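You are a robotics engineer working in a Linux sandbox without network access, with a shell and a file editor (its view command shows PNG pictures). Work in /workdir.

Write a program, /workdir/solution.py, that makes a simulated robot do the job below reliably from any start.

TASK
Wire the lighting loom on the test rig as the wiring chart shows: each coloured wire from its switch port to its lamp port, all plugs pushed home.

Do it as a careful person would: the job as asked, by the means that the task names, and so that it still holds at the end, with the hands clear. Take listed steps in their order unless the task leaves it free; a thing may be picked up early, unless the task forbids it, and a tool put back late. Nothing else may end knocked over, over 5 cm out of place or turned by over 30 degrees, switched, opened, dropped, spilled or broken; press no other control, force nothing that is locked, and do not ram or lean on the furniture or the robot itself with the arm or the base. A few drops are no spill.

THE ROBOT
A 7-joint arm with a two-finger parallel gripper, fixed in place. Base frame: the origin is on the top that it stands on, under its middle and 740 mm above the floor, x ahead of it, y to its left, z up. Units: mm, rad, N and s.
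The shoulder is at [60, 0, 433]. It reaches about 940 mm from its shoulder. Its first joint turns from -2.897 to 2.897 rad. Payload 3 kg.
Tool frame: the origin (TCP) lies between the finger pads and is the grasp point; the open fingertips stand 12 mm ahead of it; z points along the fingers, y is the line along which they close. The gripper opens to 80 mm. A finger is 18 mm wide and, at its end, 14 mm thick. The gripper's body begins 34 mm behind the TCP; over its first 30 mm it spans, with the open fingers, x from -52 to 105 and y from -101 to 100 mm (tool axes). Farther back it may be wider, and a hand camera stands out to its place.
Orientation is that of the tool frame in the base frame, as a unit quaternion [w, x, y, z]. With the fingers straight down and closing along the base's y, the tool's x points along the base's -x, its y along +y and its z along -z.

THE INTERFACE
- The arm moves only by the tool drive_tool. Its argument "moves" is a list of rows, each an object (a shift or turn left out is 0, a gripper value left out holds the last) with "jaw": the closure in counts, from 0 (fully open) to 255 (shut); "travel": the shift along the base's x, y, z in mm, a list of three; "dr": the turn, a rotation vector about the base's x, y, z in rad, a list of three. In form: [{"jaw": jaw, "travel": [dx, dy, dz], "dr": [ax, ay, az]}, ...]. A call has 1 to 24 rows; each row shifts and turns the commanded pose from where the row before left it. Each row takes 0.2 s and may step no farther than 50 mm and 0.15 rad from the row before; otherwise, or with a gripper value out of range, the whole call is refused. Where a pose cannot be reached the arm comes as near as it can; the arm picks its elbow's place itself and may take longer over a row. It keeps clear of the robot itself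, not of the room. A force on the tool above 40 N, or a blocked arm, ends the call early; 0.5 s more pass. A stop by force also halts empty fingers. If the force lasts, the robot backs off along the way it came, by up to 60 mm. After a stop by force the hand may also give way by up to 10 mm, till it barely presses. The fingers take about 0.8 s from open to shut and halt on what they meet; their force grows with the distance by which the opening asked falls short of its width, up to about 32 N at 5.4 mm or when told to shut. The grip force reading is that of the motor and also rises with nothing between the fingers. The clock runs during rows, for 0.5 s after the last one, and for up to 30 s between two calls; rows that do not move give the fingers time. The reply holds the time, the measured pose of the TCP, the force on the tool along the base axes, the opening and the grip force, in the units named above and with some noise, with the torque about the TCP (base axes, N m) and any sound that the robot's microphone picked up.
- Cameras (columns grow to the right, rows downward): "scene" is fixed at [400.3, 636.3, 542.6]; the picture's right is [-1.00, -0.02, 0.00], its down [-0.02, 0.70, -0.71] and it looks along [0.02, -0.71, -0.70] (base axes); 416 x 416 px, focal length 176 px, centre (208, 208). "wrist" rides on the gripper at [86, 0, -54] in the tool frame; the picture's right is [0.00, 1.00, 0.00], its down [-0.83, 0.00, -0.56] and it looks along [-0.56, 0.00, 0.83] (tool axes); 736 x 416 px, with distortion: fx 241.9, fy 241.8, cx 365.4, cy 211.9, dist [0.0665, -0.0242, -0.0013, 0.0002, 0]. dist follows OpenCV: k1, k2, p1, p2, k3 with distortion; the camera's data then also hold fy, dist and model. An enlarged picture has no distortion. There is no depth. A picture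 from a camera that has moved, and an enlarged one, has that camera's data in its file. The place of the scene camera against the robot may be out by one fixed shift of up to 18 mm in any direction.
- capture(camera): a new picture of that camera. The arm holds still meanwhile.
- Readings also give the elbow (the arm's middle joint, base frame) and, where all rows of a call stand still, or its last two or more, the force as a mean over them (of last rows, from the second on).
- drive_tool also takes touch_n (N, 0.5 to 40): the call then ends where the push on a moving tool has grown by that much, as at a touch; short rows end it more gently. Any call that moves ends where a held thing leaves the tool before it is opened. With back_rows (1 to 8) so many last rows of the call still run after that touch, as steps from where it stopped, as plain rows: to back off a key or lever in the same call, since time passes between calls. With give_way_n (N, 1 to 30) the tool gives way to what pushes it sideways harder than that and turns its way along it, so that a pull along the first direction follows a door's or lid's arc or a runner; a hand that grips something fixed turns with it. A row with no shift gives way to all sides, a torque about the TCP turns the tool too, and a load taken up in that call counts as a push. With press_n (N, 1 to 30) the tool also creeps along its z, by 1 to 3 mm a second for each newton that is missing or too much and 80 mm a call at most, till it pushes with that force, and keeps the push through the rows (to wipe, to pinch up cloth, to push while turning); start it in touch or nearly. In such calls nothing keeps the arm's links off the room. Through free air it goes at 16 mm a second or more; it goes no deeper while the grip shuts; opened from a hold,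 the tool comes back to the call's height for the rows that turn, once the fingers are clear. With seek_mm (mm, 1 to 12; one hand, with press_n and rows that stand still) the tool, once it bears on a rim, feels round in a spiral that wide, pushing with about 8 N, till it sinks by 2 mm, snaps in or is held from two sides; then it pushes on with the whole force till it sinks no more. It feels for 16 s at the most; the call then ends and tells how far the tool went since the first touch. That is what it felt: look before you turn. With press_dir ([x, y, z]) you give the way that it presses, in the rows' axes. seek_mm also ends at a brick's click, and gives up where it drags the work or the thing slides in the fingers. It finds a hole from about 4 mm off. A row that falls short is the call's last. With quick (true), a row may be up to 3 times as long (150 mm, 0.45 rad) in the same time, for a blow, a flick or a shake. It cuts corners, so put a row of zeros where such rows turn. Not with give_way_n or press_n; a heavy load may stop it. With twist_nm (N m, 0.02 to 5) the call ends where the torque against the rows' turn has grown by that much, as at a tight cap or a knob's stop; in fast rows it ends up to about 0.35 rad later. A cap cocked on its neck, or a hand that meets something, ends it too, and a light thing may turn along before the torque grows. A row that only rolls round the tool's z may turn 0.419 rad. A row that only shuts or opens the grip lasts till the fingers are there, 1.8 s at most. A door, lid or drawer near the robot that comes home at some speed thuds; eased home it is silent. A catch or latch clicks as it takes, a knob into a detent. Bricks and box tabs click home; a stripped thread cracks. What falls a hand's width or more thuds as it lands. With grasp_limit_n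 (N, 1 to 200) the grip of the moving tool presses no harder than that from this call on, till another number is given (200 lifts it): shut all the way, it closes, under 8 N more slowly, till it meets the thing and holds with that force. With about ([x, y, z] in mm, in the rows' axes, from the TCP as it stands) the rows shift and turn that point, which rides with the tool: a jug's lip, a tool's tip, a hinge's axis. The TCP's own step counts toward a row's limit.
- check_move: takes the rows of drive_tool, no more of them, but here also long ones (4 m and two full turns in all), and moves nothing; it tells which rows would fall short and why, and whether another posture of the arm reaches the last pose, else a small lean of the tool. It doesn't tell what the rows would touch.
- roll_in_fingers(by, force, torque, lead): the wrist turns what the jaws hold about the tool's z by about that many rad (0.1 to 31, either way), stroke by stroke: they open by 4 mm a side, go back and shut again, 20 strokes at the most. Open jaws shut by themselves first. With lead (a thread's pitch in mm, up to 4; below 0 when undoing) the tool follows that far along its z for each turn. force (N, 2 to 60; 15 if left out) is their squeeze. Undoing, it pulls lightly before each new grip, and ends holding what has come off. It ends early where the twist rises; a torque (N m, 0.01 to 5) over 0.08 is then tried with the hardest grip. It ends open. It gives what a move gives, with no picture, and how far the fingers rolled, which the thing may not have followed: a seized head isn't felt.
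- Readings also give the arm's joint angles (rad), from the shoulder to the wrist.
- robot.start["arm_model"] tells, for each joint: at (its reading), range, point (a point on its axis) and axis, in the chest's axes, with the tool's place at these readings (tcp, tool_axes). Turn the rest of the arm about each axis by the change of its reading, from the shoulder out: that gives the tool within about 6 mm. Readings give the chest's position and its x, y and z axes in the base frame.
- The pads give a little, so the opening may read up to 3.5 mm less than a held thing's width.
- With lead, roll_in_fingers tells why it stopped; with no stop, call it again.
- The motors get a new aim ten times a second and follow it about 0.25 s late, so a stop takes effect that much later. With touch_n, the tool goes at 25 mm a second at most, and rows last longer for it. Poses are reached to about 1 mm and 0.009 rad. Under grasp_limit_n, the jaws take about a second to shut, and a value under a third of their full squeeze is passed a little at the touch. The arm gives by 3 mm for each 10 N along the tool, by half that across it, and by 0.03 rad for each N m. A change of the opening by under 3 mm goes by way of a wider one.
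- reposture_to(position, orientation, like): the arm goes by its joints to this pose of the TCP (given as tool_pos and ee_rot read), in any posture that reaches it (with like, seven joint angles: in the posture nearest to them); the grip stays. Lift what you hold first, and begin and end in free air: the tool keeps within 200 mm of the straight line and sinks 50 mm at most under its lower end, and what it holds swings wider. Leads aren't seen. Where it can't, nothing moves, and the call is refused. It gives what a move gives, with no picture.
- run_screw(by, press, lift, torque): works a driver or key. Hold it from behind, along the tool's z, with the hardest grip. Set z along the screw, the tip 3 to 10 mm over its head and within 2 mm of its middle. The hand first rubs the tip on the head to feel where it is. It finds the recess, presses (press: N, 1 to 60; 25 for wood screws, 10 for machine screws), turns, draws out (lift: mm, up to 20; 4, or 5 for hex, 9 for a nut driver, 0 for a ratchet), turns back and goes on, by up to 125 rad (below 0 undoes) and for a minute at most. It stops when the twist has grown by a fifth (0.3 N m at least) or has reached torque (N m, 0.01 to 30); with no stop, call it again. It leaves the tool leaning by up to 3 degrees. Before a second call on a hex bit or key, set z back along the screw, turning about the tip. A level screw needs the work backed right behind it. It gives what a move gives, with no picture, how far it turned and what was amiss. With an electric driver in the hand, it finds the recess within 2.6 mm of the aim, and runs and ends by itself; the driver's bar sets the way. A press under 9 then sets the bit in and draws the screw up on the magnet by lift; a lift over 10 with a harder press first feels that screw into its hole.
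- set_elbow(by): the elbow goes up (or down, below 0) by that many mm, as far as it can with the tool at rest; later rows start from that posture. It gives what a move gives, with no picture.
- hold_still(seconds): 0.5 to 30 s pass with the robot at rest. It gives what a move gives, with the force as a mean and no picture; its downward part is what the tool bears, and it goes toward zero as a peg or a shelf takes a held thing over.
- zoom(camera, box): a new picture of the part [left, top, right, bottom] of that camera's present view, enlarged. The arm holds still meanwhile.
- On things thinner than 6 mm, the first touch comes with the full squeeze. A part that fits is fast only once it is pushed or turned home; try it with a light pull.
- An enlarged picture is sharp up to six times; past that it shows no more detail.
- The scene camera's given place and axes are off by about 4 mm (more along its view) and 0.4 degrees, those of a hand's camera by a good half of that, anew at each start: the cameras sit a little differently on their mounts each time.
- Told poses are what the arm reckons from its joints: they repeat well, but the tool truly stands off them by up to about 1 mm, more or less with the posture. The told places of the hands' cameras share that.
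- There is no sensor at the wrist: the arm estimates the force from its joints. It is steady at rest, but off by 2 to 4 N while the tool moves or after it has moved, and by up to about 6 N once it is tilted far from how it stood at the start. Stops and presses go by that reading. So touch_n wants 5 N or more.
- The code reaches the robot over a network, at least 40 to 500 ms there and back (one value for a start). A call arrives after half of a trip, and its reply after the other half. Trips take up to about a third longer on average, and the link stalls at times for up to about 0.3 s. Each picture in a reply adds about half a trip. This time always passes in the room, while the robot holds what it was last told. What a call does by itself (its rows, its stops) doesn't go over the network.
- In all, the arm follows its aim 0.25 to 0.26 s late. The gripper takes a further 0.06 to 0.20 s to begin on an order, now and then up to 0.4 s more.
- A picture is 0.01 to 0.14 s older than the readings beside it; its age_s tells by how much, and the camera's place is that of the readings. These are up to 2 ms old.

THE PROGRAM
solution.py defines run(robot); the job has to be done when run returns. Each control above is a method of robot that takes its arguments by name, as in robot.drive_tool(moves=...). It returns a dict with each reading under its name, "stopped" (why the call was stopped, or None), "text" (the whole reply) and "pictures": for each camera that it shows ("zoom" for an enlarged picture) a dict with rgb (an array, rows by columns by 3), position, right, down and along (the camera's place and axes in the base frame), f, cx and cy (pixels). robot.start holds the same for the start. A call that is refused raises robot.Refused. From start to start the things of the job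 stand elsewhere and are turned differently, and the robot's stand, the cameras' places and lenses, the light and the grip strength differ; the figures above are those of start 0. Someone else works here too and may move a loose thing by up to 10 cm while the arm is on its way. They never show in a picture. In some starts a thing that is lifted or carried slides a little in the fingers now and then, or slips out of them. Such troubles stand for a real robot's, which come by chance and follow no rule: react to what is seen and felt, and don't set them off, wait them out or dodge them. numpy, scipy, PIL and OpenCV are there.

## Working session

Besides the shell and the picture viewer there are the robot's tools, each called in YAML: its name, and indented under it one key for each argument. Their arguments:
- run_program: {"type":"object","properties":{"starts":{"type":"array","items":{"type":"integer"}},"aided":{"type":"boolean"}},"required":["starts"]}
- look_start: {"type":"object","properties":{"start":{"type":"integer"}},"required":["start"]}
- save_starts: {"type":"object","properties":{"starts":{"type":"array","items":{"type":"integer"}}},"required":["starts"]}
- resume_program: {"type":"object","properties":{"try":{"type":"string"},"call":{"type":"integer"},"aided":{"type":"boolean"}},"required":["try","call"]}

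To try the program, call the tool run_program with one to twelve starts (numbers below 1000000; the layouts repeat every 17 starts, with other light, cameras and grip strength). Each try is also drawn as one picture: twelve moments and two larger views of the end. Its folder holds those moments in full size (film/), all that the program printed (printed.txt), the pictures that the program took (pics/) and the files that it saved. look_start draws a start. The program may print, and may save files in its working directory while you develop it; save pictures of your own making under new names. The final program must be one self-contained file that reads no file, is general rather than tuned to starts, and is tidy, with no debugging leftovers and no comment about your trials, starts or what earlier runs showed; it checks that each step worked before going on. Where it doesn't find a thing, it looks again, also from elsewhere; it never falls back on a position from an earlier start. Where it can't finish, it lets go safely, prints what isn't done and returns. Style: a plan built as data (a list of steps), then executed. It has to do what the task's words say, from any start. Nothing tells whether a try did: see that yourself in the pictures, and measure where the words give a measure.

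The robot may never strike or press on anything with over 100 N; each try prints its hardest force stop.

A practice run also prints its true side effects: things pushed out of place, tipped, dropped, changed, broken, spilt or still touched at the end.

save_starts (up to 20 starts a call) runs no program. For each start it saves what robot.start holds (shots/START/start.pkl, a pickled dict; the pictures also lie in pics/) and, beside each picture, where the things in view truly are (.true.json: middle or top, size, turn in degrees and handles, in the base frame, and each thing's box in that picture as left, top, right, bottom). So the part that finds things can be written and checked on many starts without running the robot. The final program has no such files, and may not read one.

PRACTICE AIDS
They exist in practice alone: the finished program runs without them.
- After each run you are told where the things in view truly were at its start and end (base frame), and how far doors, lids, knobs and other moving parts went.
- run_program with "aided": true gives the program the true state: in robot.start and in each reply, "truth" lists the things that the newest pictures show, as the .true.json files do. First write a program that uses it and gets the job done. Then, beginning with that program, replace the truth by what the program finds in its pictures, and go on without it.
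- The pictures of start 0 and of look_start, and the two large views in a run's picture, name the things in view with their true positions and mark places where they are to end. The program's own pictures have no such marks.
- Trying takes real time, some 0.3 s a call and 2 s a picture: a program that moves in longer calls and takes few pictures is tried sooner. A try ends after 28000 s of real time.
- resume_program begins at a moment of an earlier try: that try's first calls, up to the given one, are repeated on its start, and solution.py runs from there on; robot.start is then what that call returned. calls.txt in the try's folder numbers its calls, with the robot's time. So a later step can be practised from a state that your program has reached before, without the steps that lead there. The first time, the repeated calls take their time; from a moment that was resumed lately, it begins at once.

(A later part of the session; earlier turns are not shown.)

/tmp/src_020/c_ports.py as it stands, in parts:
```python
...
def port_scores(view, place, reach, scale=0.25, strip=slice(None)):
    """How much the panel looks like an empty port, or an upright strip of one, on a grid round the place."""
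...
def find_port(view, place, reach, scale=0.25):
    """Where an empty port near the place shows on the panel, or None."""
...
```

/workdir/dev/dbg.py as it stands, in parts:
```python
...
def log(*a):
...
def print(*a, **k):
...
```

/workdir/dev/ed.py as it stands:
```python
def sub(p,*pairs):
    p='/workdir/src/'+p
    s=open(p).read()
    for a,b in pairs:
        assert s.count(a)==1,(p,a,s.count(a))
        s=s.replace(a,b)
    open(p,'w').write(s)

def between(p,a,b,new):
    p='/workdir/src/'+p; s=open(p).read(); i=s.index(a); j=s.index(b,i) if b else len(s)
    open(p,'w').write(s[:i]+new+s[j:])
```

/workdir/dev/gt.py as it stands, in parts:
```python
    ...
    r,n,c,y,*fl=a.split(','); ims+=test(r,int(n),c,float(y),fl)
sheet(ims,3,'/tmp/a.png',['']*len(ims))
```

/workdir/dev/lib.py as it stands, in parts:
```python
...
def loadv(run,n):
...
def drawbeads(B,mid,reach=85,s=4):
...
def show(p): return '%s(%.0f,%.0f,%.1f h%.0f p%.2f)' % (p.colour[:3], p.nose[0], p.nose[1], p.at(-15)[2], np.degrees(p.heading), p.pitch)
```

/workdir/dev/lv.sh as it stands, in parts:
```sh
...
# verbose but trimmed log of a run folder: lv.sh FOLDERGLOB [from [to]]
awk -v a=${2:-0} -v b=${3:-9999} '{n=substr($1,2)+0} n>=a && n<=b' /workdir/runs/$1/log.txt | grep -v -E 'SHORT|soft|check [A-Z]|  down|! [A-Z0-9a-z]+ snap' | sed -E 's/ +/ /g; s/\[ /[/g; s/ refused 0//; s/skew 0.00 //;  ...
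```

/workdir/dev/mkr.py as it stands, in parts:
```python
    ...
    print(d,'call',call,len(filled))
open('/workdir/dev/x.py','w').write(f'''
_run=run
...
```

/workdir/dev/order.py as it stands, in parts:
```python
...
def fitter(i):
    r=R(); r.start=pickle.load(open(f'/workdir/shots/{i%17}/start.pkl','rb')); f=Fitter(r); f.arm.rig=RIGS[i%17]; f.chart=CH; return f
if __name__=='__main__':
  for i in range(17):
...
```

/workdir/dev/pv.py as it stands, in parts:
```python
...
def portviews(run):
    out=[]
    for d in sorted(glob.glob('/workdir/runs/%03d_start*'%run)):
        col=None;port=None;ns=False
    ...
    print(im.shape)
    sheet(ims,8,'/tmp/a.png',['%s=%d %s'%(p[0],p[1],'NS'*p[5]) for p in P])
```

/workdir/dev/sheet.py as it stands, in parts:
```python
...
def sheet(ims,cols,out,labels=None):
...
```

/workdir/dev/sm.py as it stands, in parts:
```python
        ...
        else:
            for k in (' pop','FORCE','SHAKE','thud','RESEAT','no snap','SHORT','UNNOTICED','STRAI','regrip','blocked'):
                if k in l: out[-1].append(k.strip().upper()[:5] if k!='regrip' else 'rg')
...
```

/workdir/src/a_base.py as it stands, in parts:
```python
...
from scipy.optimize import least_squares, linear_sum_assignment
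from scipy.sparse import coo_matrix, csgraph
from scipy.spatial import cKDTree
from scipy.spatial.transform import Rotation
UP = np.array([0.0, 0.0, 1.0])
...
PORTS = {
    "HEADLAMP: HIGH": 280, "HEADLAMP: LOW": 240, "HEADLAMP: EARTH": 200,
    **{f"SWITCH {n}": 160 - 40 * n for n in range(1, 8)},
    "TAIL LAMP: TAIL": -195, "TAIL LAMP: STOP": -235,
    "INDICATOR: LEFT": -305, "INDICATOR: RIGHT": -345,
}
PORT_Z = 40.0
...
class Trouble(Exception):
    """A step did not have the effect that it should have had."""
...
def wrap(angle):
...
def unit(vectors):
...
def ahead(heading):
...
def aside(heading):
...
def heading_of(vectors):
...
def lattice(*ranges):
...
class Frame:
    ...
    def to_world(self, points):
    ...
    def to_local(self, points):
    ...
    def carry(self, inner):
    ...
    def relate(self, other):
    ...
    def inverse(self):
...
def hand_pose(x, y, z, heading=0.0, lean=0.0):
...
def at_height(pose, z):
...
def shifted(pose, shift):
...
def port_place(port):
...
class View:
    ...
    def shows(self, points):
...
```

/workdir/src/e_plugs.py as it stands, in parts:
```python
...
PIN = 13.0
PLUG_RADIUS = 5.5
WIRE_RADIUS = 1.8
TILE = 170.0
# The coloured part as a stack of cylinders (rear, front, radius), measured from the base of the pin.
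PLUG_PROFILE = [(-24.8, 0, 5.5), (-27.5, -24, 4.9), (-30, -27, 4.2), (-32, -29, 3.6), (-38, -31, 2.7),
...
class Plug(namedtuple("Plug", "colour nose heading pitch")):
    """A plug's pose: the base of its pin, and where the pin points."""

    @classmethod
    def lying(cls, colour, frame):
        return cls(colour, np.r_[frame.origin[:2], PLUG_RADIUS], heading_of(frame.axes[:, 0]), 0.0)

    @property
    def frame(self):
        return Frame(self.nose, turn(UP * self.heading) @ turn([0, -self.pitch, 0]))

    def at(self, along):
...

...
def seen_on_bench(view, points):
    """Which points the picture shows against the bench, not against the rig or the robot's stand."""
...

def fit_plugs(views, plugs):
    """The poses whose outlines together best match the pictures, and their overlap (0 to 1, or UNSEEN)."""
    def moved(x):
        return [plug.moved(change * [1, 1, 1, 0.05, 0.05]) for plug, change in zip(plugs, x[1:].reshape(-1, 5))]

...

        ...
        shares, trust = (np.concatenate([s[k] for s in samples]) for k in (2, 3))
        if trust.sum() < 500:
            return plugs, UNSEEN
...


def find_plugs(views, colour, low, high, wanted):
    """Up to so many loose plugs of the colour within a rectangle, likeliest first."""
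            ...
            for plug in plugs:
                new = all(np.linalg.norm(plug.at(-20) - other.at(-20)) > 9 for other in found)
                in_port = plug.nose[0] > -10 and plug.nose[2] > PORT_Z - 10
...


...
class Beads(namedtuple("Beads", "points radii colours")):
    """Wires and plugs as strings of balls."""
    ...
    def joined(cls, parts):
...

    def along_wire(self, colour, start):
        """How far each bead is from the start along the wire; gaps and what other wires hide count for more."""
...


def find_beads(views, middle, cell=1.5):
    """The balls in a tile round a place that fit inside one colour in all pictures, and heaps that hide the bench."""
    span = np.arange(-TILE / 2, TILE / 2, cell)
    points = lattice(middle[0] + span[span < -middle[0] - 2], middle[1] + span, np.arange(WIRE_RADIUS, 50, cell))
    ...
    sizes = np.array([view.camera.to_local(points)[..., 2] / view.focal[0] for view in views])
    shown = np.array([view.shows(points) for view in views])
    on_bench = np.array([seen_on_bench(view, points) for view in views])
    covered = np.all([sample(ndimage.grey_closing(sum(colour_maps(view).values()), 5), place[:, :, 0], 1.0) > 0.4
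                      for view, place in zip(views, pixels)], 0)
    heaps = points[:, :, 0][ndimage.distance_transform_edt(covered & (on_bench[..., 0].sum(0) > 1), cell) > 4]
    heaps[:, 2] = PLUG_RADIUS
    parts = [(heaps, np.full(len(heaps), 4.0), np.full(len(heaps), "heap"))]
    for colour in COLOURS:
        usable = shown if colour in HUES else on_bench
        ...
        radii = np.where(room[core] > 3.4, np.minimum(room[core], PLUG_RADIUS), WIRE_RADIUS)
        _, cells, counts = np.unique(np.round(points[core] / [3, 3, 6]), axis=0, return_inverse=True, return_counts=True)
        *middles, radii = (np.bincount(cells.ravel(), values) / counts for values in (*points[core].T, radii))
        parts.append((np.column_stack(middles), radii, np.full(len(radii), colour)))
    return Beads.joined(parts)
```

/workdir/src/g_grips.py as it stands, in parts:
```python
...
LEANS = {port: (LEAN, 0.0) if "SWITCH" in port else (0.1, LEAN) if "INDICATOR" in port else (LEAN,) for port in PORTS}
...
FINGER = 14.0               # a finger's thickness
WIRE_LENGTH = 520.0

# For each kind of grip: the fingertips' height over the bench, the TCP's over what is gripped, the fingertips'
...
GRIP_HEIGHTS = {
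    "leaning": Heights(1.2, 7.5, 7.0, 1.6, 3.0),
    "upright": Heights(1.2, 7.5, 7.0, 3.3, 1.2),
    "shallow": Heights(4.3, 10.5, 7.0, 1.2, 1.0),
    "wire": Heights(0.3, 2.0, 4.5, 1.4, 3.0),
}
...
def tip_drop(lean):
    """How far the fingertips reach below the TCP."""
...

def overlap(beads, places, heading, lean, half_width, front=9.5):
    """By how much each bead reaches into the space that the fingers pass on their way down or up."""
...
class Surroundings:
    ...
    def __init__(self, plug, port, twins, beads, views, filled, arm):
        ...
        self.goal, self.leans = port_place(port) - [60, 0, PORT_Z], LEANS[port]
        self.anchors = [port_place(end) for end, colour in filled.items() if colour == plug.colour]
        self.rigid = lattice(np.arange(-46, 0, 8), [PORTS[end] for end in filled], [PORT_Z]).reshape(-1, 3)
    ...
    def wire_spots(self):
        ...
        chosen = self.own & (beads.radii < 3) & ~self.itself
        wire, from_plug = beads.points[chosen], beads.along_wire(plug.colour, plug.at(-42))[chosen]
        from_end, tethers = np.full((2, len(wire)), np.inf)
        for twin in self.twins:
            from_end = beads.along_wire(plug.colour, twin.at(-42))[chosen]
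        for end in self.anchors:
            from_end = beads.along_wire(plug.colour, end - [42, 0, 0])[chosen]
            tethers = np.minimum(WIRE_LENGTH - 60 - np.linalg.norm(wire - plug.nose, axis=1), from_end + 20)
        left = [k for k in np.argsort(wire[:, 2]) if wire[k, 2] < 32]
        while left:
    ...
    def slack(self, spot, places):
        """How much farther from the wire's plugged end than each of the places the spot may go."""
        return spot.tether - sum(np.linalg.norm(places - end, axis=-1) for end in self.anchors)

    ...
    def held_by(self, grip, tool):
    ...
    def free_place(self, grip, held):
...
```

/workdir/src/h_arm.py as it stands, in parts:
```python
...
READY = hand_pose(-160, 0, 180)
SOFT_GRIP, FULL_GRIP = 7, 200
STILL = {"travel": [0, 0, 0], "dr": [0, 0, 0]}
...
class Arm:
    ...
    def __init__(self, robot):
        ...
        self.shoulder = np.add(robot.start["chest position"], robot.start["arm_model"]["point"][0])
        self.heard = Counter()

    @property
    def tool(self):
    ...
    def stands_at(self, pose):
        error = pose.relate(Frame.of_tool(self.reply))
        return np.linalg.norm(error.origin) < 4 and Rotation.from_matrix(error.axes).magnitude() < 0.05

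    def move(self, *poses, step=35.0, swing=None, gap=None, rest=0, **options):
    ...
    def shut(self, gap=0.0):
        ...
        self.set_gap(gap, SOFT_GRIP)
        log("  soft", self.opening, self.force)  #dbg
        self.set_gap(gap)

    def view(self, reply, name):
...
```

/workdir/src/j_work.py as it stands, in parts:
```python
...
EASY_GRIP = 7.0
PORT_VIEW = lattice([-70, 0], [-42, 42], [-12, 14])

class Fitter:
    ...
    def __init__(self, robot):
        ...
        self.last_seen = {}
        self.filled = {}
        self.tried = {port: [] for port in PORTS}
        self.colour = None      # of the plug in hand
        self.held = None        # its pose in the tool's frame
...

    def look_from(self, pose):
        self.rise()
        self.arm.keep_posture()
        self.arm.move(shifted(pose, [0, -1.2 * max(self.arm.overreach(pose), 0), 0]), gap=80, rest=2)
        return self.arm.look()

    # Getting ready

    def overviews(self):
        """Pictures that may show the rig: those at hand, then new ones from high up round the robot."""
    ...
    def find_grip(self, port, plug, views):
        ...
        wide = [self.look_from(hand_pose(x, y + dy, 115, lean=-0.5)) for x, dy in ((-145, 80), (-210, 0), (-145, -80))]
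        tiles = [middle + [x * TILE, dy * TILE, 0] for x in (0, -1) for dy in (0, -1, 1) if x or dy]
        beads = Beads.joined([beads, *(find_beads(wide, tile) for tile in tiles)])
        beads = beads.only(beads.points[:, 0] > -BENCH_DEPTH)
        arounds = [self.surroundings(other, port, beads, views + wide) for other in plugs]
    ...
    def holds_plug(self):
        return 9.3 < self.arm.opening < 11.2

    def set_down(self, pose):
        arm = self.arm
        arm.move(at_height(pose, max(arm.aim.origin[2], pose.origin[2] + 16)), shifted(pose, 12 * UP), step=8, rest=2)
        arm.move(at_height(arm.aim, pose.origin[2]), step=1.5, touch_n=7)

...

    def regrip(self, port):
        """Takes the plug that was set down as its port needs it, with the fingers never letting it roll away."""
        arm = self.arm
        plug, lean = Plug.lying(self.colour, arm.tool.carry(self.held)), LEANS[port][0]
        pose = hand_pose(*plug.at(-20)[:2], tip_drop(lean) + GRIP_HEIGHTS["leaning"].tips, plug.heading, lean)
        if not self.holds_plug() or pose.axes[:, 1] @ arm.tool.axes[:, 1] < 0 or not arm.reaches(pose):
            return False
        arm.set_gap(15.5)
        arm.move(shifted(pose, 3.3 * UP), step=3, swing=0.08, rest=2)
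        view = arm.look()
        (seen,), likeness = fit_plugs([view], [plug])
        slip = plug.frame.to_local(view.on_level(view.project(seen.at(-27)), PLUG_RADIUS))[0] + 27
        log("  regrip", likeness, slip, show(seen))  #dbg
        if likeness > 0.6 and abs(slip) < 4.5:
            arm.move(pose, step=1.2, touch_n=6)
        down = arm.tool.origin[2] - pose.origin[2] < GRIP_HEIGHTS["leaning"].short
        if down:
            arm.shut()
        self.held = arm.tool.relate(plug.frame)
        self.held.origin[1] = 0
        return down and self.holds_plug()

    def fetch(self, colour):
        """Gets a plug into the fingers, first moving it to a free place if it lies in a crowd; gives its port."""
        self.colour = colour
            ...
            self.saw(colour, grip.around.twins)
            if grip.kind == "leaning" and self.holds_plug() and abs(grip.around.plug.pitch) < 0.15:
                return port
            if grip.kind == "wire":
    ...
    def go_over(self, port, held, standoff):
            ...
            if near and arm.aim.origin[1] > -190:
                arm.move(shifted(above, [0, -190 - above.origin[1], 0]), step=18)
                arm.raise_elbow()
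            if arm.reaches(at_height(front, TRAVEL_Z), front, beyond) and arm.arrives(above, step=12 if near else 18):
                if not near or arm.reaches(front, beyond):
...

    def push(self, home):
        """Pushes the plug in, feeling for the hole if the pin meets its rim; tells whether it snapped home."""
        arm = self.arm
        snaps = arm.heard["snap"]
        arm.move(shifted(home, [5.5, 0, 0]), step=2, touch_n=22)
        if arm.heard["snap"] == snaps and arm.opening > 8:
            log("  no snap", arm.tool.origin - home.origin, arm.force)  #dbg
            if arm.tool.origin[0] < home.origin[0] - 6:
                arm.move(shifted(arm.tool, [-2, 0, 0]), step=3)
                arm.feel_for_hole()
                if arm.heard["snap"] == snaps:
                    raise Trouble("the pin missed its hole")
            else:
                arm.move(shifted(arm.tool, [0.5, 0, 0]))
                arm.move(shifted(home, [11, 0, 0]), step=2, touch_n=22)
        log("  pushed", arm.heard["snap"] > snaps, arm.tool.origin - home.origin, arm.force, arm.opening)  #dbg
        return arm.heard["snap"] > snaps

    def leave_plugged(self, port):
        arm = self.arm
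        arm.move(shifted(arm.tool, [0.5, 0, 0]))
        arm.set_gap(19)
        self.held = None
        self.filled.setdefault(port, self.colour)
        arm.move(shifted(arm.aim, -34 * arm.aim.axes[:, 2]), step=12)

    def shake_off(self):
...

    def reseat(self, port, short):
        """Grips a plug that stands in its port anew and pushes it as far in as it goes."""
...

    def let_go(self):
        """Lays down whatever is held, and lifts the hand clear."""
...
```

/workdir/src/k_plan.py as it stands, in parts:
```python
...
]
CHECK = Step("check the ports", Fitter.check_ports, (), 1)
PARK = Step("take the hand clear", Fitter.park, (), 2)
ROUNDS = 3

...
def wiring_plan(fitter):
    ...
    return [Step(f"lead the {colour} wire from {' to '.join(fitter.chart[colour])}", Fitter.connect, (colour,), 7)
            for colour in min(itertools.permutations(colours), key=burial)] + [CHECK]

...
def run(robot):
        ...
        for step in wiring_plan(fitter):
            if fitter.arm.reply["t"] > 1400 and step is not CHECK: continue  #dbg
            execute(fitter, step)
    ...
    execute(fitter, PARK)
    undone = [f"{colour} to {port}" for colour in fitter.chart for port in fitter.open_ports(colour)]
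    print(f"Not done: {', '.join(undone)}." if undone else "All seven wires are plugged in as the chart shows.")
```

```bash
cd /workdir; cp -r src /tmp/src_026; cd dev; cat > /tmp/e.py <<'E'
import sys; sys.path.insert(0,'/workdir/dev')
from ed import *
sub('a_base.py',("from scipy.sparse import coo_matrix, csgraph\n",""))
between('e_plugs.py','    def along_wire(','\n\ndef find_beads','''    def trace(self, colour, start, heading):
        """The ground plan of a wire from the start on, as far as it shows; at crossings it keeps straight on."""
        wire = self.points[self.colours == colour, :2]
        line, lengths = [start[:2]], [0.0]
        while lengths[-1] < WIRE_LENGTH:
            steps, headings = np.linalg.norm(wire - line[-1], axis=1), heading_of(wire - line[-1])
            bends = np.abs(wrap(headings - heading))
            costs = np.where((steps > 9) & (bends < 1.5), bends + steps / 25, np.inf)
            if costs.min(initial=np.inf) > 2.7:
                break
            best = costs.argmin()
            line, lengths, heading = [*line, wire[best]], [*lengths, lengths[-1] + steps[best]], headings[best]
        return np.array(line), np.array(lengths)

    def along_wire(self, plug):
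        """How far each bead is from a plug along its wire; beyond where that shows, how far at the least."""
        line, lengths = self.trace(plug.colour, plug.at(-36), plug.heading + np.pi)
        distances = np.linalg.norm(self.points[:, None, :2] - line, axis=-1)
        return np.minimum(np.where(distances < 7, lengths, np.inf).min(1), lengths[-1] + distances[:, -1])
''')
sub('e_plugs.py',("TILE = 170.0\n","WIRE_LENGTH = 450.0         # between its plugs\nTILE = 170.0\n"),
("np.linalg.norm(plug.at(-20) - other.at(-20)) > 9","np.linalg.norm((plug.at(-20) - other.at(-20))[:2]) > 8"),
("""    heaps = points[:, :, 0][ndimage.distance_transform_edt(covered & (on_bench[..., 0].sum(0) > 1), cell) > 4]
    heaps[:, 2] = PLUG_RADIUS
    parts = [(heaps, np.full(len(heaps), 4.0), np.full(len(heaps), "heap"))]
""","    parts = []\n"),
("""        _, cells, counts = np.unique(np.round(points[core] / [3, 3, 6]), axis=0, return_inverse=True, return_counts=True)
""","""        _, cells, counts = np.unique((points[core] / [3, 3, 6]).round(), False, True, True, axis=0)
"""),
("""    return Beads.joined(parts)
""","""    heaps = points[:, :, 0][ndimage.distance_transform_edt(covered & (on_bench[..., 0].sum(0) > 1), cell) > 4]
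    heaps = heaps[cKDTree(Beads.joined(parts).points[:, :2]).query(heaps[:, :2])[0] > 4.5] + 3.7 * UP
    return Beads.joined([*parts, (heaps, np.full(len(heaps), 4.0), np.full(len(heaps), "heap"))])
"""),
("""    @property
    def frame(self):""","""    @classmethod
    def at_home(cls, colour, port):
        return cls(colour, port_place(port), 0.0, 0.0)

    @property
    def frame(self):"""),
("def fit_plugs(views, plugs):","def fit_plugs(views, plugs, freedom=(1, 1, 1, 0.05, 0.05), least_seen=500):"),
("change * [1, 1, 1, 0.05, 0.05]","change * freedom"),("trust.sum() < 500","trust.sum() < least_seen"))
sub('g_grips.py',("WIRE_LENGTH = 520.0\n",""),
("self.anchors = [port_place(end) for end, colour in filled.items() if colour == plug.colour]","self.anchors = [Plug.at_home(colour, end) for end, colour in filled.items() if colour == plug.colour]"),
("""        wire, from_plug = beads.points[chosen], beads.along_wire(plug.colour, plug.at(-42))[chosen]
        from_end, tethers = np.full((2, len(wire)), np.inf)
        for twin in self.twins:
            from_end = beads.along_wire(plug.colour, twin.at(-42))[chosen]
        for end in self.anchors:
            from_end = beads.along_wire(plug.colour, end - [42, 0, 0])[chosen]
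            tethers = np.minimum(WIRE_LENGTH - 60 - np.linalg.norm(wire - plug.nose, axis=1), from_end + 20)
""","""        wire, from_plug = beads.points[chosen], beads.along_wire(plug)[chosen]
        from_end = WIRE_LENGTH - from_plug
        for end in self.twins + self.anchors:
            from_end = np.minimum(from_end, beads.along_wire(end)[chosen])
        tethers = from_end if self.anchors else from_end + np.inf
"""),
("np.linalg.norm(places - end, axis=-1) for end in self.anchors","np.linalg.norm(places - end.at(-15), axis=-1) for end in self.anchors"))
sub('h_arm.py',("""        return np.linalg.norm(error.origin) < 4 and Rotation.from_matrix(error.axes).magnitude() < 0.05
""","""        give = 0.4 * np.linalg.norm(self.force)
        return np.linalg.norm(error.origin) < 3.5 + give and Rotation.from_matrix(error.axes).magnitude() < 0.05
"""))
sub('j_work.py',("""        tiles = [middle + [x * TILE, dy * TILE, 0] for x in (0, -1) for dy in (0, -1, 1) if x or dy]
        beads = Beads.joined([beads, *(find_beads(wide, tile) for tile in tiles)])
""","""        beads = Beads.joined([beads, *(find_beads(views + wide, middle + [0, dy, 0]) for dy in (-TILE, TILE)),
                              *(find_beads(wide, middle + [-TILE, dy, 0]) for dy in (-TILE, 0, TILE))])
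"""))
E
python3 /tmp/e.py; cat > ft2.py <<'E'
# ft2.py RUN [k0 k1] -> offline find_grip for all wide-view cases of a run
from order import *
import re
def cases(run):
    for d in sorted(glob.glob('/workdir/runs/%03d_start*'%run)):
        filled={}; col=port=None
        for l in open(d+'/log.txt'):
            w=l.split()
            if l[0]!='[' or len(w)<3: continue
            n=int(l[1:l.index(']')])
            if '=====' in l: col=w[2]
            if w[1]=='to': port=' '.join(w[2:])
            if 'pushed True' in l: filled[port]=col
            if w[1]=='check':
                m=re.search(r'check (.*) (-?[\d.]+) \[.*\[(.*)\]',l)
                if float(m[2])<.5 and max(map(float,m[3].split(',')))>.62: filled.pop(m[1],None)
            if w[1]=='inspect': ni=n; ys=[float(y) for y in re.findall(r'\(-?\d+,(-?\d+)',l)]
            if w[1]=='grip' and n==ni+3 and ys: yield '%d:%s'%(run,d.split('start')[1]),ni,col,ys[0],dict(filled),' '.join(w[2:5])
def test(run,n,colour,ysel,filled,was):
    f=fitter(int(run.split(':')[1])); V=[loadv(run,k) for k in (n-2,n-1,n)]; W=[loadv(run,k) for k in (n+1,n+2,n+3)]
    it=iter(W); f.look_from=lambda pose: next(it); f.arm.reaches=lambda *a: True; f.filled=filled
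    mid=V[1].tool.origin+[20,0,0]
    f.saw(colour,find_plugs(V,colour,mid-150,mid+150,len(f.open_ports(colour)))); p=min(f.loose[colour],key=lambda p:abs(p.nose[1]-ysel))
    print(run,n,show(p),'was',was,end=' -> ')
    g=f.find_grip(f.open_ports(colour)[-1],p,V); S=g.around
    h=S.held_by(g,g.pose); fp=S.pull(g) if g.kind=='wire' else S.free_place(g,h); e=fp.carry(h)
    c=[-175,p.at(-100)[1]]; R=195; im=drawbeads(S.beads,c,R,2); px=lambda q:(int((q[1]-c[1]+R)*2),int((q[0]-c[0]+R)*2))
    for q,cl in [(p,(0,255,255))]+[(a,(90,0,0)) for a in S.twins+S.anchors]:
        cv2.polylines(im,[np.array([px(x+(2 if q is p else -2)) for x in S.beads.trace(colour,q.at(-36),q.heading+np.pi)[0]])],False,cl,2)
    for sg in (1,-1): cv2.polylines(im,[np.array([px(g.pose.origin+a*ahead(g.heading)+sg*b*aside(g.heading)) for a,b in((9,g.gap/2),(9,g.gap/2+14),(-9,g.gap/2+14),(-9,g.gap/2))])],True,(255,0,255),2)
    cv2.circle(im,px(e.to_world([-15,0,0])),9,(0,255,255),2); cv2.circle(im,px(fp.origin),9,(255,0,255),2)
    return cv2.resize(im,(390,390),interpolation=cv2.INTER_AREA)
if __name__=='__main__':
    C=list(cases(int(sys.argv[1]))); print(len(C))
    C=[c for c in C if '%s=%d'%(c[0].split(':')[1],c[1]) in sys.argv[2:]] if '=' in sys.argv[2] else C[int(sys.argv[2]):int(sys.argv[3])]
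    sheet([test(*c) for c in C],4,'/tmp/a.png',['%s=%d'%c[:2] for c in C])
E
python3 - <<'E'
import sys; sys.path.insert(0,'/workdir/dev')
from ft2 import *
print([('%s=%d'%c[:2],c[5].replace(' cost','')) for c in cases(26)])
E
time python3 ft2.py 26 0 12
```

```text
[('26:69=27', 'wire 8.0'), ('26:69=34', 'wire 7.6'), ('26:69=71', 'wire 7.6'), ('26:69=84', 'upright 8.8'), ('26:69=102', 'wire 8.6'), ('26:69=162', 'wire 8.7'), ('26:69=169', 'wire 8.7'), ('26:69=179', 'shallow 10.3'), ('26:70=42', 'wire 8.7'), ('26:70=77', 'wire 8.6'), ('26:70=90', 'wire 7.9'), ('26:71=57', 'wire 7.8'), ('26:71=79', 'wire 8.6'), ('26:72=74', 'wire 8.3'), ('26:72=84', 'wire 7.4'), ('26:72=106', 'shallow 7.2'), ('26:72=113', 'wire 8.4'), ('26:72=129', 'wire 7.8'), ('26:72=148', 'shallow 6.1'), ('26:72=155', 'leaning 0.8'), ('26:72=168', 'wire 7.5'), ('26:72=188', 'wire 16.9'), ('26:72=195', 'wire 22.8'), ('26:72=202', 'wire 12.3'), ('26:72=209', 'shallow 12.0'), ('26:72=218', 'shallow 6.0'), ('26:73=37', 'shallow 6.6'), ('26:73=72', 'shallow 7.5'), ('26:73=90', 'wire 8.0'), ('26:73=117', 'wire 7.6'), ('26:73=135', 'wire 18.4'), ('26:73=142', 'wire 18.5'), ('26:73=180', 'leaning 0.5'), ('26:73=188', 'upright 4.5'), ('26:73=196', 'shallow 5.0'), ('26:73=204', 'wire 9.8'), ('26:73=223', 'upright 6.4'), ('26:76=27', 'wire 9.1'), ('26:76=37', 'wire 8.4'), ('26:76=52', 'wire 9.1'), ('26:76=59', 'shallow 7.5'), ('26:76=80', 'wire 10.0'), ('26:76=90', 'wire 9.7'), ('26:76=97', 'wire 8.7'), ('26:76=109', 'shallow 8.0'), ('26:76=141', 'wire 9.4'), ('26:76=151', 'upright 7.9'), ('26:78=37', 'wire 8.3'), ('26:78=72', 'leaning 7.2'), ('26:83=32', 'wire 7.4'), ('26:83=68', 'wire 9.7'), ('26:83=108', 'wire 8.3'), ('26:83=130', 'shallow 5.3'), ('26:83=138', 'leaning 0.7'), ('26:83=146', 'upright 5.2'), ('26:83=154',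 'shallow 5.6'), ('26:83=162', 'wire 13.6'), ('26:83=174', 'leaning 1.0'), ('26:83=182', 'wire 8.2'), ('26:83=193', 'leaning 8.0'), ('26:83=200', 'leaning 11.1'), ('26:83=207', 'shallow 9.1'), ('26:83=220', 'wire 8.7'), ('26:83=230', 'wire 7.9')]
64
26:69 27 ora(-177,-204,6.3 h8 p-0.02) was wire cost 8.0 -> grip wire cost 8.1 [-102.6    -5.33    6.8 ] skew 0.20 lean 0.00 12 None refused 0 
26:69 34 ora(-178,-184,6.2 h17 p-0.00) was wire cost 7.6 -> grip leaning cost 4.1 [-21.    -0.     9.82] skew 0.30 lean 0.30 27.2 None refused 0 
26:69 71 yel(-94,-42,6.8 h61 p-0.04) was wire cost 7.6 -> grip shallow cost 8.7 [-18.    2.   10.8] skew 0.00 lean 0.00 20.0 [-12.   4.   0.] refused 0 
26:69 84 yel(-93,-42,7.8 h58 p-0.06) was upright cost 8.8 -> grip wire cost 8.8 [-124.72   65.58    6.8 ] skew 1.62 lean 0.00 12 None refused 0 
26:69 102 yel(-71,-65,6.8 h50 p-0.03) was wire cost 8.6 -> grip wire cost 12.3 [-118.89   71.69    6.8 ] skew 1.35 lean 0.00 12 None refused 0 
26:69 162 yel(-71,-65,5.6 h48 p-0.04) was wire cost 8.7 -> grip upright cost 10.4 [-2.   0.   7.7] skew 0.45 lean 0.00 30.8 [-20.  16.   0.] refused 0 
26:69 169 yel(-71,-66,5.7 h42 p-0.05) was wire cost 8.7 -> grip shallow cost 10.3 [-2.  -0.  10.8] skew 0.30 lean 0.00 27.2 [-20.  20.   0.] refused 0 
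26:69 179 yel(-71,-66,5.2 h37 p-0.08) was shallow cost 10.3 -> grip shallow cost 10.3 [-2.  -0.  10.8] skew 0.30 lean 0.00 27.2 [-20.  20.   0.] refused 0 
26:70 42 blu(-77,307,5.2 h35 p-0.04) was wire cost 8.7 -> grip wire cost 8.6 [-124.4    -1.94    6.8 ] skew 0.07 lean 0.00 12 None refused 0 
26:70 77 yel(-70,-33,6.1 h-10 p-0.08) was wire cost 8.6 -> grip wire cost 8.6 [-134.75   16.45    6.8 ] skew 0.14 lean 0.00 12 None refused 0 
26:70 90 yel(-79,-27,7.6 h3 p-0.08) was wire cost 7.9 -> grip wire cost 7.9 [-89.87   6.5    6.8 ] skew 0.26 lean 0.00 12 None refused 0 
26:71 57 yel(-29,-2,5.3 h57 p-0.00) was wire cost 7.8 -> grip wire cost 7.8 [-78.74  13.64   6.8 ] skew 0.72 lean 0.00 12 None refused 0 
real	1m27.299s
user	1m34.049s
sys	0m2.185s
```

View /tmp/a.png

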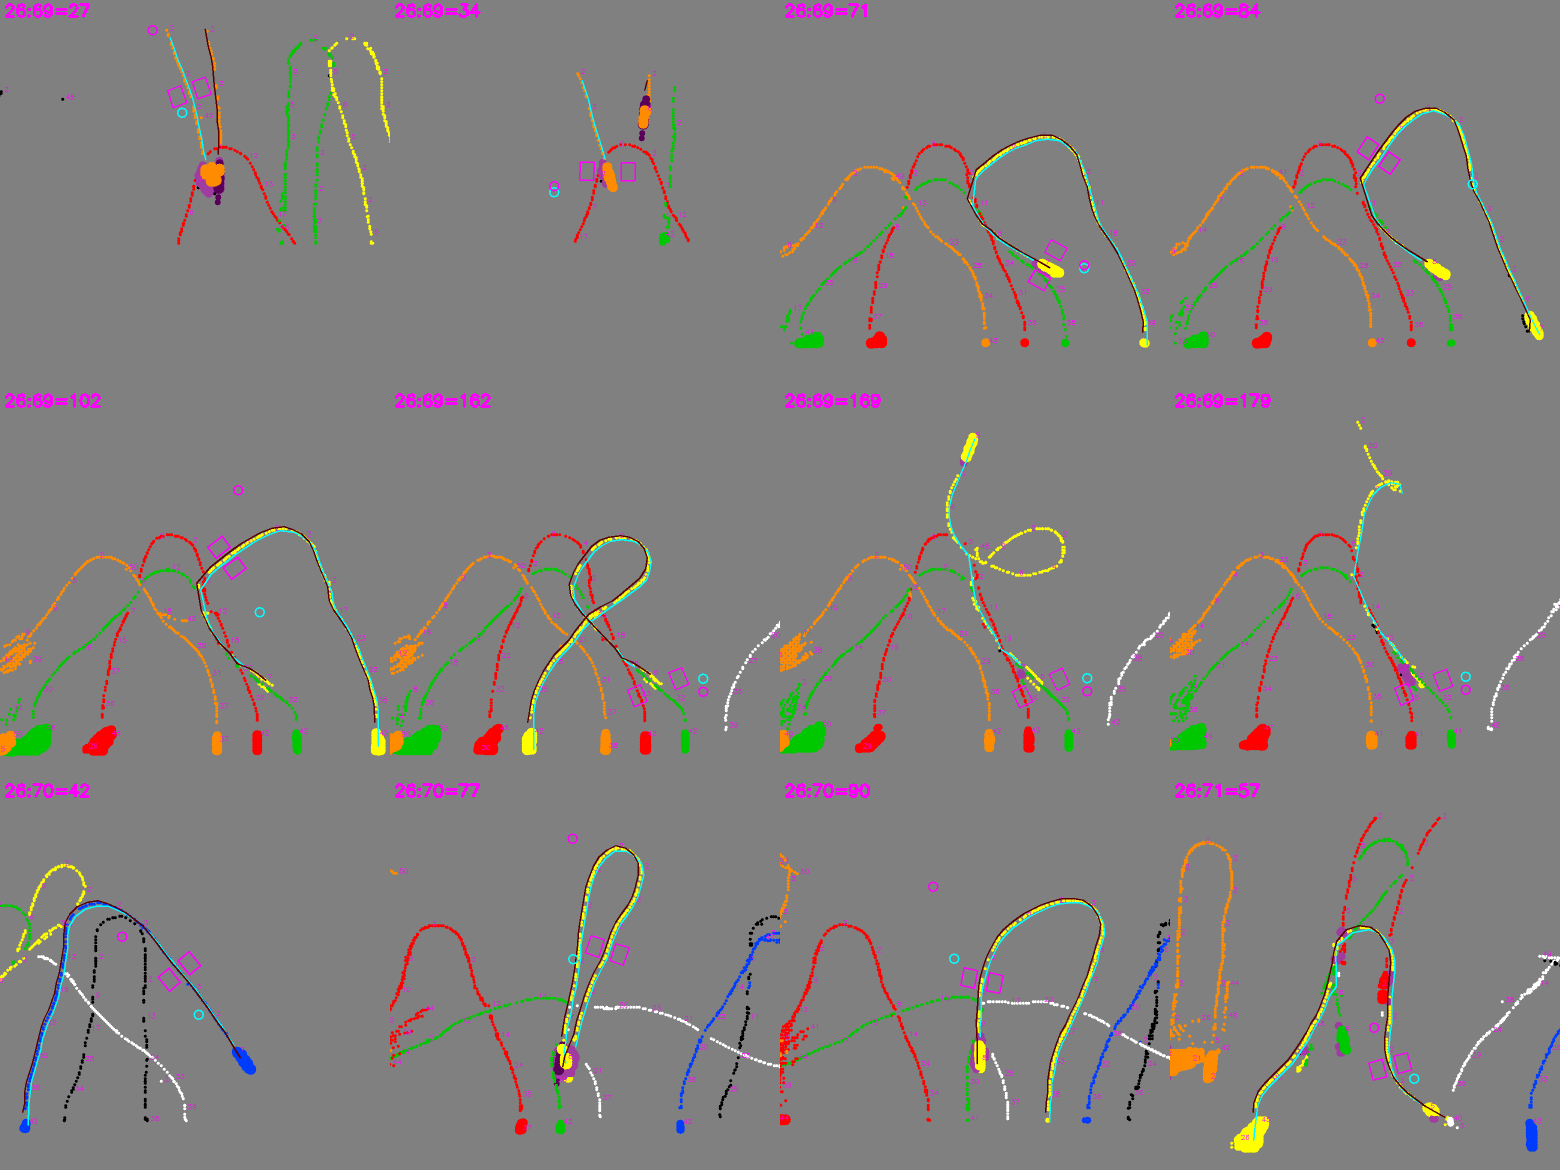

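```bash
cd /workdir/dev; cat > /tmp/e.py <<'E'
import sys; sys.path.insert(0,'/workdir/dev')
from ed import *
sub('e_plugs.py',("""    shown = np.array([view.shows(points) for view in views])
    on_bench = np.array([seen_on_bench(view, points) for view in views])
""","""    steep = np.array([unit(view.camera.origin - points[:, :, :1])[..., 2] > 0.58 for view in views])
    shown = steep & [view.shows(points) for view in views]
    on_bench = steep & [seen_on_bench(view, points) for view in views]
"""))
sub('h_arm.py',("""        self.heard = Counter()
""","""        self.heard = Counter()
        self.width_met = 0.0
"""),
("""        log("  soft", self.opening, self.force)  #dbg
""","""        log("  soft", self.opening, self.force)  #dbg
        self.width_met = self.opening
"""))
sub('j_work.py',("""        return 9.3 < self.arm.opening < 11.2
""","""        \"\"\"Whether the fingers have a plug's body and nothing else.\"\"\"
        return 9.3 < self.arm.opening < 11.2 and self.arm.width_met < 11.9
"""),
("""        arm.move(at_height(pose, max(arm.aim.origin[2], pose.origin[2] + 16)), shifted(pose, 12 * UP), step=8, rest=2)
""","""        above = at_height(pose, max(arm.aim.origin[2], pose.origin[2] + 16))
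        arm.move(above, shifted(pose, 12 * UP), step=5, swing=0.05, touch_n=9)
"""),
("""            if grip.kind == "leaning" and self.holds_plug() and abs(grip.around.plug.pitch) < 0.15:
""","""            level = abs(grip.around.plug.pitch) < 0.1 + 0.05 * len(self.tried[port])
            if grip.kind == "leaning" and level and self.holds_plug():
"""),
("""                arm.move(shifted(above, [0, -190 - above.origin[1], 0]), step=18)
""","""                arm.move(shifted(above, [0, -190 - above.origin[1], 0]), **CARRYING)
"""),
("arm.arrives(above, step=12 if near else 18)","arm.arrives(above, **CARRYING)"),
("""PORT_VIEW =""","""CARRYING = {"step": 12, "swing": 0.1, "touch_n": 25}
HOME_GAP = 1.3              # a plug that seems to stand farther out than this is pressed in again
PORT_VIEW ="""),
("""        self.filled = {}
""","""        self.filled = {}
        self.gaps = {}          # of the filled ports whose plugs may not be home
"""))
between('j_work.py','    def regrip(','    def fetch(','''    def regrip(self, port):
        """Takes the plug that was set down as its port needs it, with the fingers never letting it roll away."""
        arm = self.arm
        plug = Plug.lying(self.colour, arm.tool.carry(self.held))
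        pose = astride(plug, port)
        if not self.holds_plug() or pose.axes[:, 1] @ arm.tool.axes[:, 1] < 0 or not arm.reaches(pose):
            return False
        arm.set_gap(15.5)
        arm.move(shifted(pose, 4.5 * UP), step=3, swing=0.08, rest=2, touch_n=9)
        plug = as_it_lies(arm.look(), plug)
        if plug is None:
            return False
        pose = astride(plug, port)
        arm.move(shifted(pose, 4.5 * UP), step=3, swing=0.08, touch_n=9)
        arm.move(pose, step=1.2, touch_n=6)
        log("  redown", arm.tool.origin - pose.origin)  #dbg
        down = arm.tool.origin[2] - pose.origin[2] < GRIP_HEIGHTS["leaning"].short
        if down:
            arm.shut()
        self.held = arm.tool.relate(plug.frame)
        self.held.origin[1] = 0
        return down and self.holds_plug()

''')
sub('g_grips.py',("""def overlap(""",'''def astride(plug, port):
    """The hand's pose on a plug that lies free, to take it to the port."""
    lean = max(LEANS[port][0] + plug.pitch, 0)
    x, y, z = plug.at(-20)
    return hand_pose(x, y, max(tip_drop(lean) + 1.2, z + 7.5), plug.heading, lean)


def overlap('''))
sub('e_plugs.py',("""def find_plugs(""",'''def as_it_lies(view, plug):
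    """A plug that was just set down, tipped as far as its wire lifts its rear; None if it has slid away."""
    (seen,), likeness = fit_plugs([view], [plug._replace(pitch=-0.1)], least_seen=120)
    eye, rear = plug.frame.to_local([view.camera.origin, seen.at(-27)])
    rise = eye[2] + (rear[2] - eye[2]) * (-27 - eye[0]) / (rear[0] - eye[0]) - 0.7
    log("  regrip", likeness, rise, show(seen))  #dbg
    return plug._replace(pitch=-np.clip(rise / 27, 0, 0.27)) if likeness > 0.6 and -2.5 < rise < 11.5 else None


def find_plugs('''))
between('j_work.py','    def push(','    def leave_plugged(','''    def push(self, home):
        """Pushes the plug in, and tells whether it snapped home.

        A pin that meets the rim feels for its hole; one that jams in it is let straighten in an eased grip.
        """
        arm = self.arm
        snaps = arm.heard["snap"]
        arm.move(shifted(home, [5.5, 0, 0]), step=2, touch_n=22)
        if arm.heard["snap"] == snaps: log("  no snap", arm.tool.origin - home.origin, arm.force)  #dbg
        if arm.heard["snap"] == snaps and arm.opening > 8 and arm.tool.origin[0] < home.origin[0] - 8:
            rim = arm.tool
            arm.move(shifted(rim, [-2, 0, 0]), step=3)
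            arm.feel_for_hole()
            if arm.heard["snap"] == snaps and arm.tool.origin[0] < rim.origin[0] + 4:
                raise Trouble("the pin missed its hole")
        for _ in range(2):
            if arm.heard["snap"] == snaps and arm.opening > 8:
                arm.move(shifted(arm.tool, [0.5, 0, 0]))
                arm.set_gap(0, EASED_GRIP)
                arm.set_gap(0)
                arm.move(shifted(home, [10, 0, 0]), step=2, touch_n=18)
                log("  eased", arm.tool.origin - home.origin, arm.force, arm.opening)  #dbg
        log("  pushed", arm.heard["snap"] > snaps, arm.tool.origin - home.origin, arm.force, arm.opening)  #dbg
        return arm.heard["snap"] > snaps

''')
sub('h_arm.py',("SOFT_GRIP, FULL_GRIP = 7, 200","EASED_GRIP, SOFT_GRIP, FULL_GRIP = 2, 7, 200"))
between('j_work.py','    def reseat(','    def let_go(','''    def reseat(self, port, stuck):
        """Grips a plug that stands out of its port and presses it in; one that was stuck before is plugged anew."""
        arm = self.arm
        log("  RESEAT", port, self.gaps[port], stuck)  #dbg
        held = hand_pose(-22, 0, 8, lean=LEANS[port][0] + 0.05).inverse()
        arm.keep_posture()
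        home = self.go_over(port, held, 12 + self.gaps[port])
        arm.set_gap(19)
        arm.go(shifted(home, [-self.gaps[port], 0, 0]), step=5, touch_n=12)
        arm.shut()
        if arm.opening < 8:
            self.fell_out(port)
            raise Trouble(f"there is no plug in {port}")
        if stuck and self.holds_plug():
            self.colour, self.held = self.filled.pop(port), held
            arm.go(shifted(home, [-25, 0, 0]), step=3)
            self.shake_off()
            return self.plug_in(port)
        arm.move(shifted(home, [8, 0, 0]), step=2, touch_n=22)
        log("  reseated", arm.tool.origin - home.origin, arm.force, arm.opening)  #dbg
        self.leave_plugged(port)

    def check_ports(self):
        """Looks at all the ports, forgets those that are empty and notes the plugs that stand out or are hidden."""
        stations = np.arange(-330, 330, 100)
        wide, close, self.gaps = [], [], {}
        for y in stations:
            wide.append(self.look_from(hand_pose(-45, max(y, -260), 170, lean=-0.2)))
            close.append(self.arm.look_closely(lattice([-85, 12], [y - 100, y + 100], [PORT_Z])))
        self.arm.heard["pop"] = 0
        for port, colour in sorted(self.filled.items(), key=lambda entry: -PORTS[entry[0]]):
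            nearest = np.argsort(np.abs(stations - PORTS[port]))[:2]
            views = [close[k] for k in nearest]
            (plug,), likeness = fit_plugs(views, [Plug.at_home(colour, port)], freedom=(1, 1, 0, 0, 0))
            log("check", port, likeness, plug.nose - port_place(port), [round(float(port_scores(v, port_place(port), 3).max()), 2) for v in views])  #dbg
            if likeness < 0.5 and any(find_port(view, port_place(port), 3) is not None for view in views):
                self.fell_out(port)
            elif likeness < 0.5 or plug.nose[0] < -HOME_GAP:
                self.gaps[port] = np.clip(-plug.nose[0], 0, PIN) * (likeness > 0.5)

    def press_home(self):
        """Presses in the plugs that a tug on their wire has drawn out a little, and looks at them again."""
        pressed = Counter()
        self.check_ports()
        for _ in range(3):
            ports = [port for port, gap in self.gaps.items() if not pressed[port] or gap > STUCK_GAP]
            if not ports:
                return
            for port in ports:
                attempt(self, f"press the plug into {port}", Fitter.reseat, port, pressed[port] == 1)
                pressed[port] += 1
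            self.check_ports()

''')
sub('j_work.py',("""        wide, close, self.gaps = [], [], {}
""","""        pictures, self.gaps = [], {}
"""),("""            wide.append(self.look_from(hand_pose(-45, max(y, -260), 170, lean=-0.2)))
            close.append(""","""            self.stand_at(hand_pose(-45, max(y, -260), 170, lean=-0.2))
            pictures.append("""),
("""            nearest = np.argsort(np.abs(stations - PORTS[port]))[:2]
            views = [close[k] for k in nearest]
""","""            views = [pictures[k] for k in np.argsort(np.abs(stations - PORTS[port]))[:2]]
"""),
("""    def look_from(self, pose):
        self.rise()
""","""    def stand_at(self, pose):
        self.rise()
"""),
(""" gap=80, rest=2)
        return self.arm.look()
""",""" gap=80, rest=2)

    def look_from(self, pose):
        self.stand_at(pose)
        return self.arm.look()
"""),
("""HOME_GAP = 1.3              # a plug that seems to stand farther out than this is pressed in again
""","""HOME_GAP = 1.1              # a plug that seems to stand farther out than this is pressed in again
STUCK_GAP = 2.0             # one that still stands so far out after that is not home
"""))
sub('k_plan.py',("""CHECK = Step("check the ports", Fitter.check_ports, (), 1)
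""","""CHECK = Step("check the ports", Fitter.check_ports, (), 1)
PRESS = Step("press the plugs home", Fitter.press_home, (), 2)
"""),("key=burial)] + [CHECK]","key=burial)] + [PRESS]"),("step is not CHECK","step is not PRESS"),("> 1400","> 1800"),
("""    undone = [f"{colour} to {port}" for colour in fitter.chart for port in fitter.open_ports(colour)]
""","""    undone = [f"{colour} to {port}" for colour, ports in fitter.chart.items() for port in ports
              if port not in fitter.filled or fitter.gaps.get(port, 0) > STUCK_GAP]
"""))
E
python3 /tmp/e.py; cat > /tmp/q.py <<'E'
import sys; sys.path.insert(0,'/workdir/dev')
from lib import *
import re
ims=[];lab=[]
for d in sorted(glob.glob('/workdir/runs/026_start*')):
    for l in open(d+'/log.txt'):
        if '=====' in l: col=l.split()[2]
        if ' regrip' in l:
            n=int(l[1:l.index(']')])
            if d[-2:] in('83','73') and n in(100,105,122,127,135,143,151,159,172,185,201): continue
            v=loadv(d,n); h=heading_of(np.cross(v.tool.axes[:,1],UP))
            p=Plug(col,np.r_[(v.tool.origin+20*ahead(h))[:2],5.5],h,0.)
            print(d[-2:],n,end=' '); q=as_it_lies(v,p)
            ims.append(cv2.resize(v.rgb[230:350,315:415].astype(np.uint8),(155,186))); lab.append('%s=%d %s'%(d[-2:],n,q and '%.2f'%q.pitch))
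sheet(ims,10,'/tmp/a.png',lab)
E
python3 /tmp/q.py | cut -c1-32 | paste - - - 
```

```text
69 48   regrip 0.926049947716477	69 184   regrip 0.90639556531671	70 86   regrip 0.895070063679209
71 88   regrip 0.899520055560517	72 50   regrip 0.931680775881190	72 70   regrip 0.881097932963448
72 103   regrip 0.92534691431021	72 122   regrip 0.92958732488032	72 215   regrip 0.95465153698866
72 223   regrip 0.86685946554122	73 34   regrip 0.903073074134542	73 42   regrip 0.883250675344970
73 77   regrip 0.898012674829815	73 104   regrip 0.90309775863533	73 162   regrip 0.91280273821347
73 167   regrip 0.90842852911781	73 177   regrip 0.87690924579224	73 193   regrip 0.89627046342125
73 228   regrip 0.92802024775327	76 49   regrip 0.917692103961193	76 64   regrip 0.909037932614424
76 118   regrip 0.92704348680226	76 156   regrip 0.88473411709618	78 101   regrip 0.91644381717651
83 90   regrip 0.915592663990983	83 95   regrip 0.933821844214422	83 117   regrip 0.91540713220881
83 171   regrip 0.88388412356047	83 179   regrip 0.90090701616196	83 212   regrip 0.88259608779195
```

View /tmp/a.png

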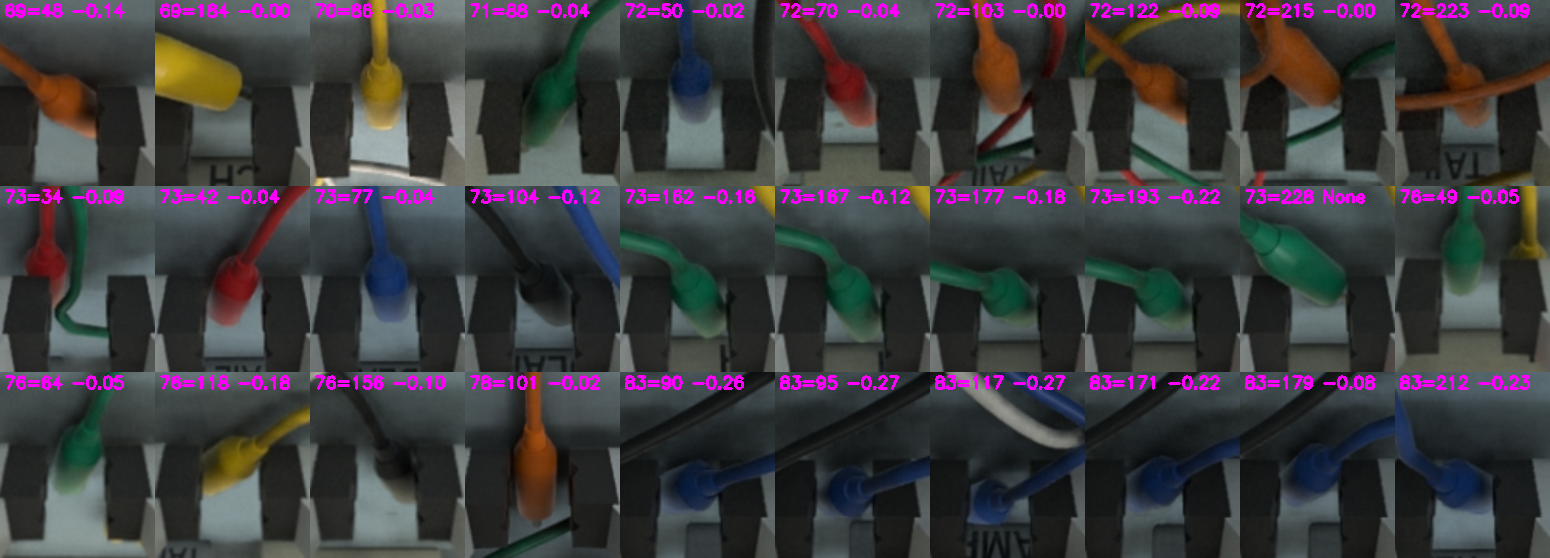

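```bash
cd /workdir/dev; sed -i 's/log("  regrip", likeness, rise, show(seen))/log("  regrip", round(likeness, 2), round(rise, 1), round(rear[1], 1), show(seen))/' ../src/e_plugs.py; python3 /tmp/q.py | sed 's/  regrip//' | cut -d' ' -f1-6 | paste - - - -
```

```text
69 48  0.93 3.7 -1.7	69 184  0.91 -1.2 -0.8	70 86  0.9 0.7 1.8	71 88  0.9 1.0 1.8
72 50  0.93 0.5 -1.3	72 70  0.88 1.2 -1.9	72 103  0.93 -1.9 -2.2	72 122  0.93 2.4 -2.0
72 215  0.95 -0.9 -2.3	72 223  0.87 2.5 -1.0	73 34  0.9 2.5 -8.2	73 42  0.88 1.1 1.5
73 77  0.9 1.1 -0.3	73 104  0.9 3.2 -0.5	73 162  0.91 4.2 -1.4	73 167  0.91 3.4 -1.2
73 177  0.88 4.8 -1.1	73 193  0.9 5.9 -1.2	73 228  0.93 -3.1 -3.7	76 49  0.92 1.2 -2.3
76 64  0.91 1.3 1.1	76 118  0.93 4.9 1.8	76 156  0.88 2.7 1.1	78 101  0.92 0.6 -1.7
83 90  0.92 7.0 0.9	83 95  0.93 8.8 0.7	83 117  0.92 10.7 -2.4	83 171  0.88 5.8 1.2
83 179  0.9 2.1 1.4	83 212  0.88 6.3 -2.0		
```

```bash
cd /workdir; cat > /tmp/e.py <<'E'
import sys; sys.path.insert(0,'/workdir/dev')
from ed import *
sub('e_plugs.py',("eye[0]) - 0.7","eye[0]) - 1.4"),
("""    return plug._replace(pitch=-np.clip(rise / 27, 0, 0.27)) if likeness > 0.6 and -2.5 < rise < 11.5 else None
""","""    in_place = likeness > 0.6 and -1.3 < rise < 11 and abs(rear[1]) < 4.5
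    return plug._replace(pitch=-np.clip(rise / 27, 0, 0.27)) if in_place else None
"""))
E
python3 /tmp/e.py; sed -i 's/shifted(pose, 4.5 \* UP)/shifted(pose, 3.3 * UP)/' src/j_work.py; sed -i "s/'regrip','blocked'/'regrip','eased','blocked'/" dev/sm.py; ./build.sh
```

```text
1795 solution.py
```

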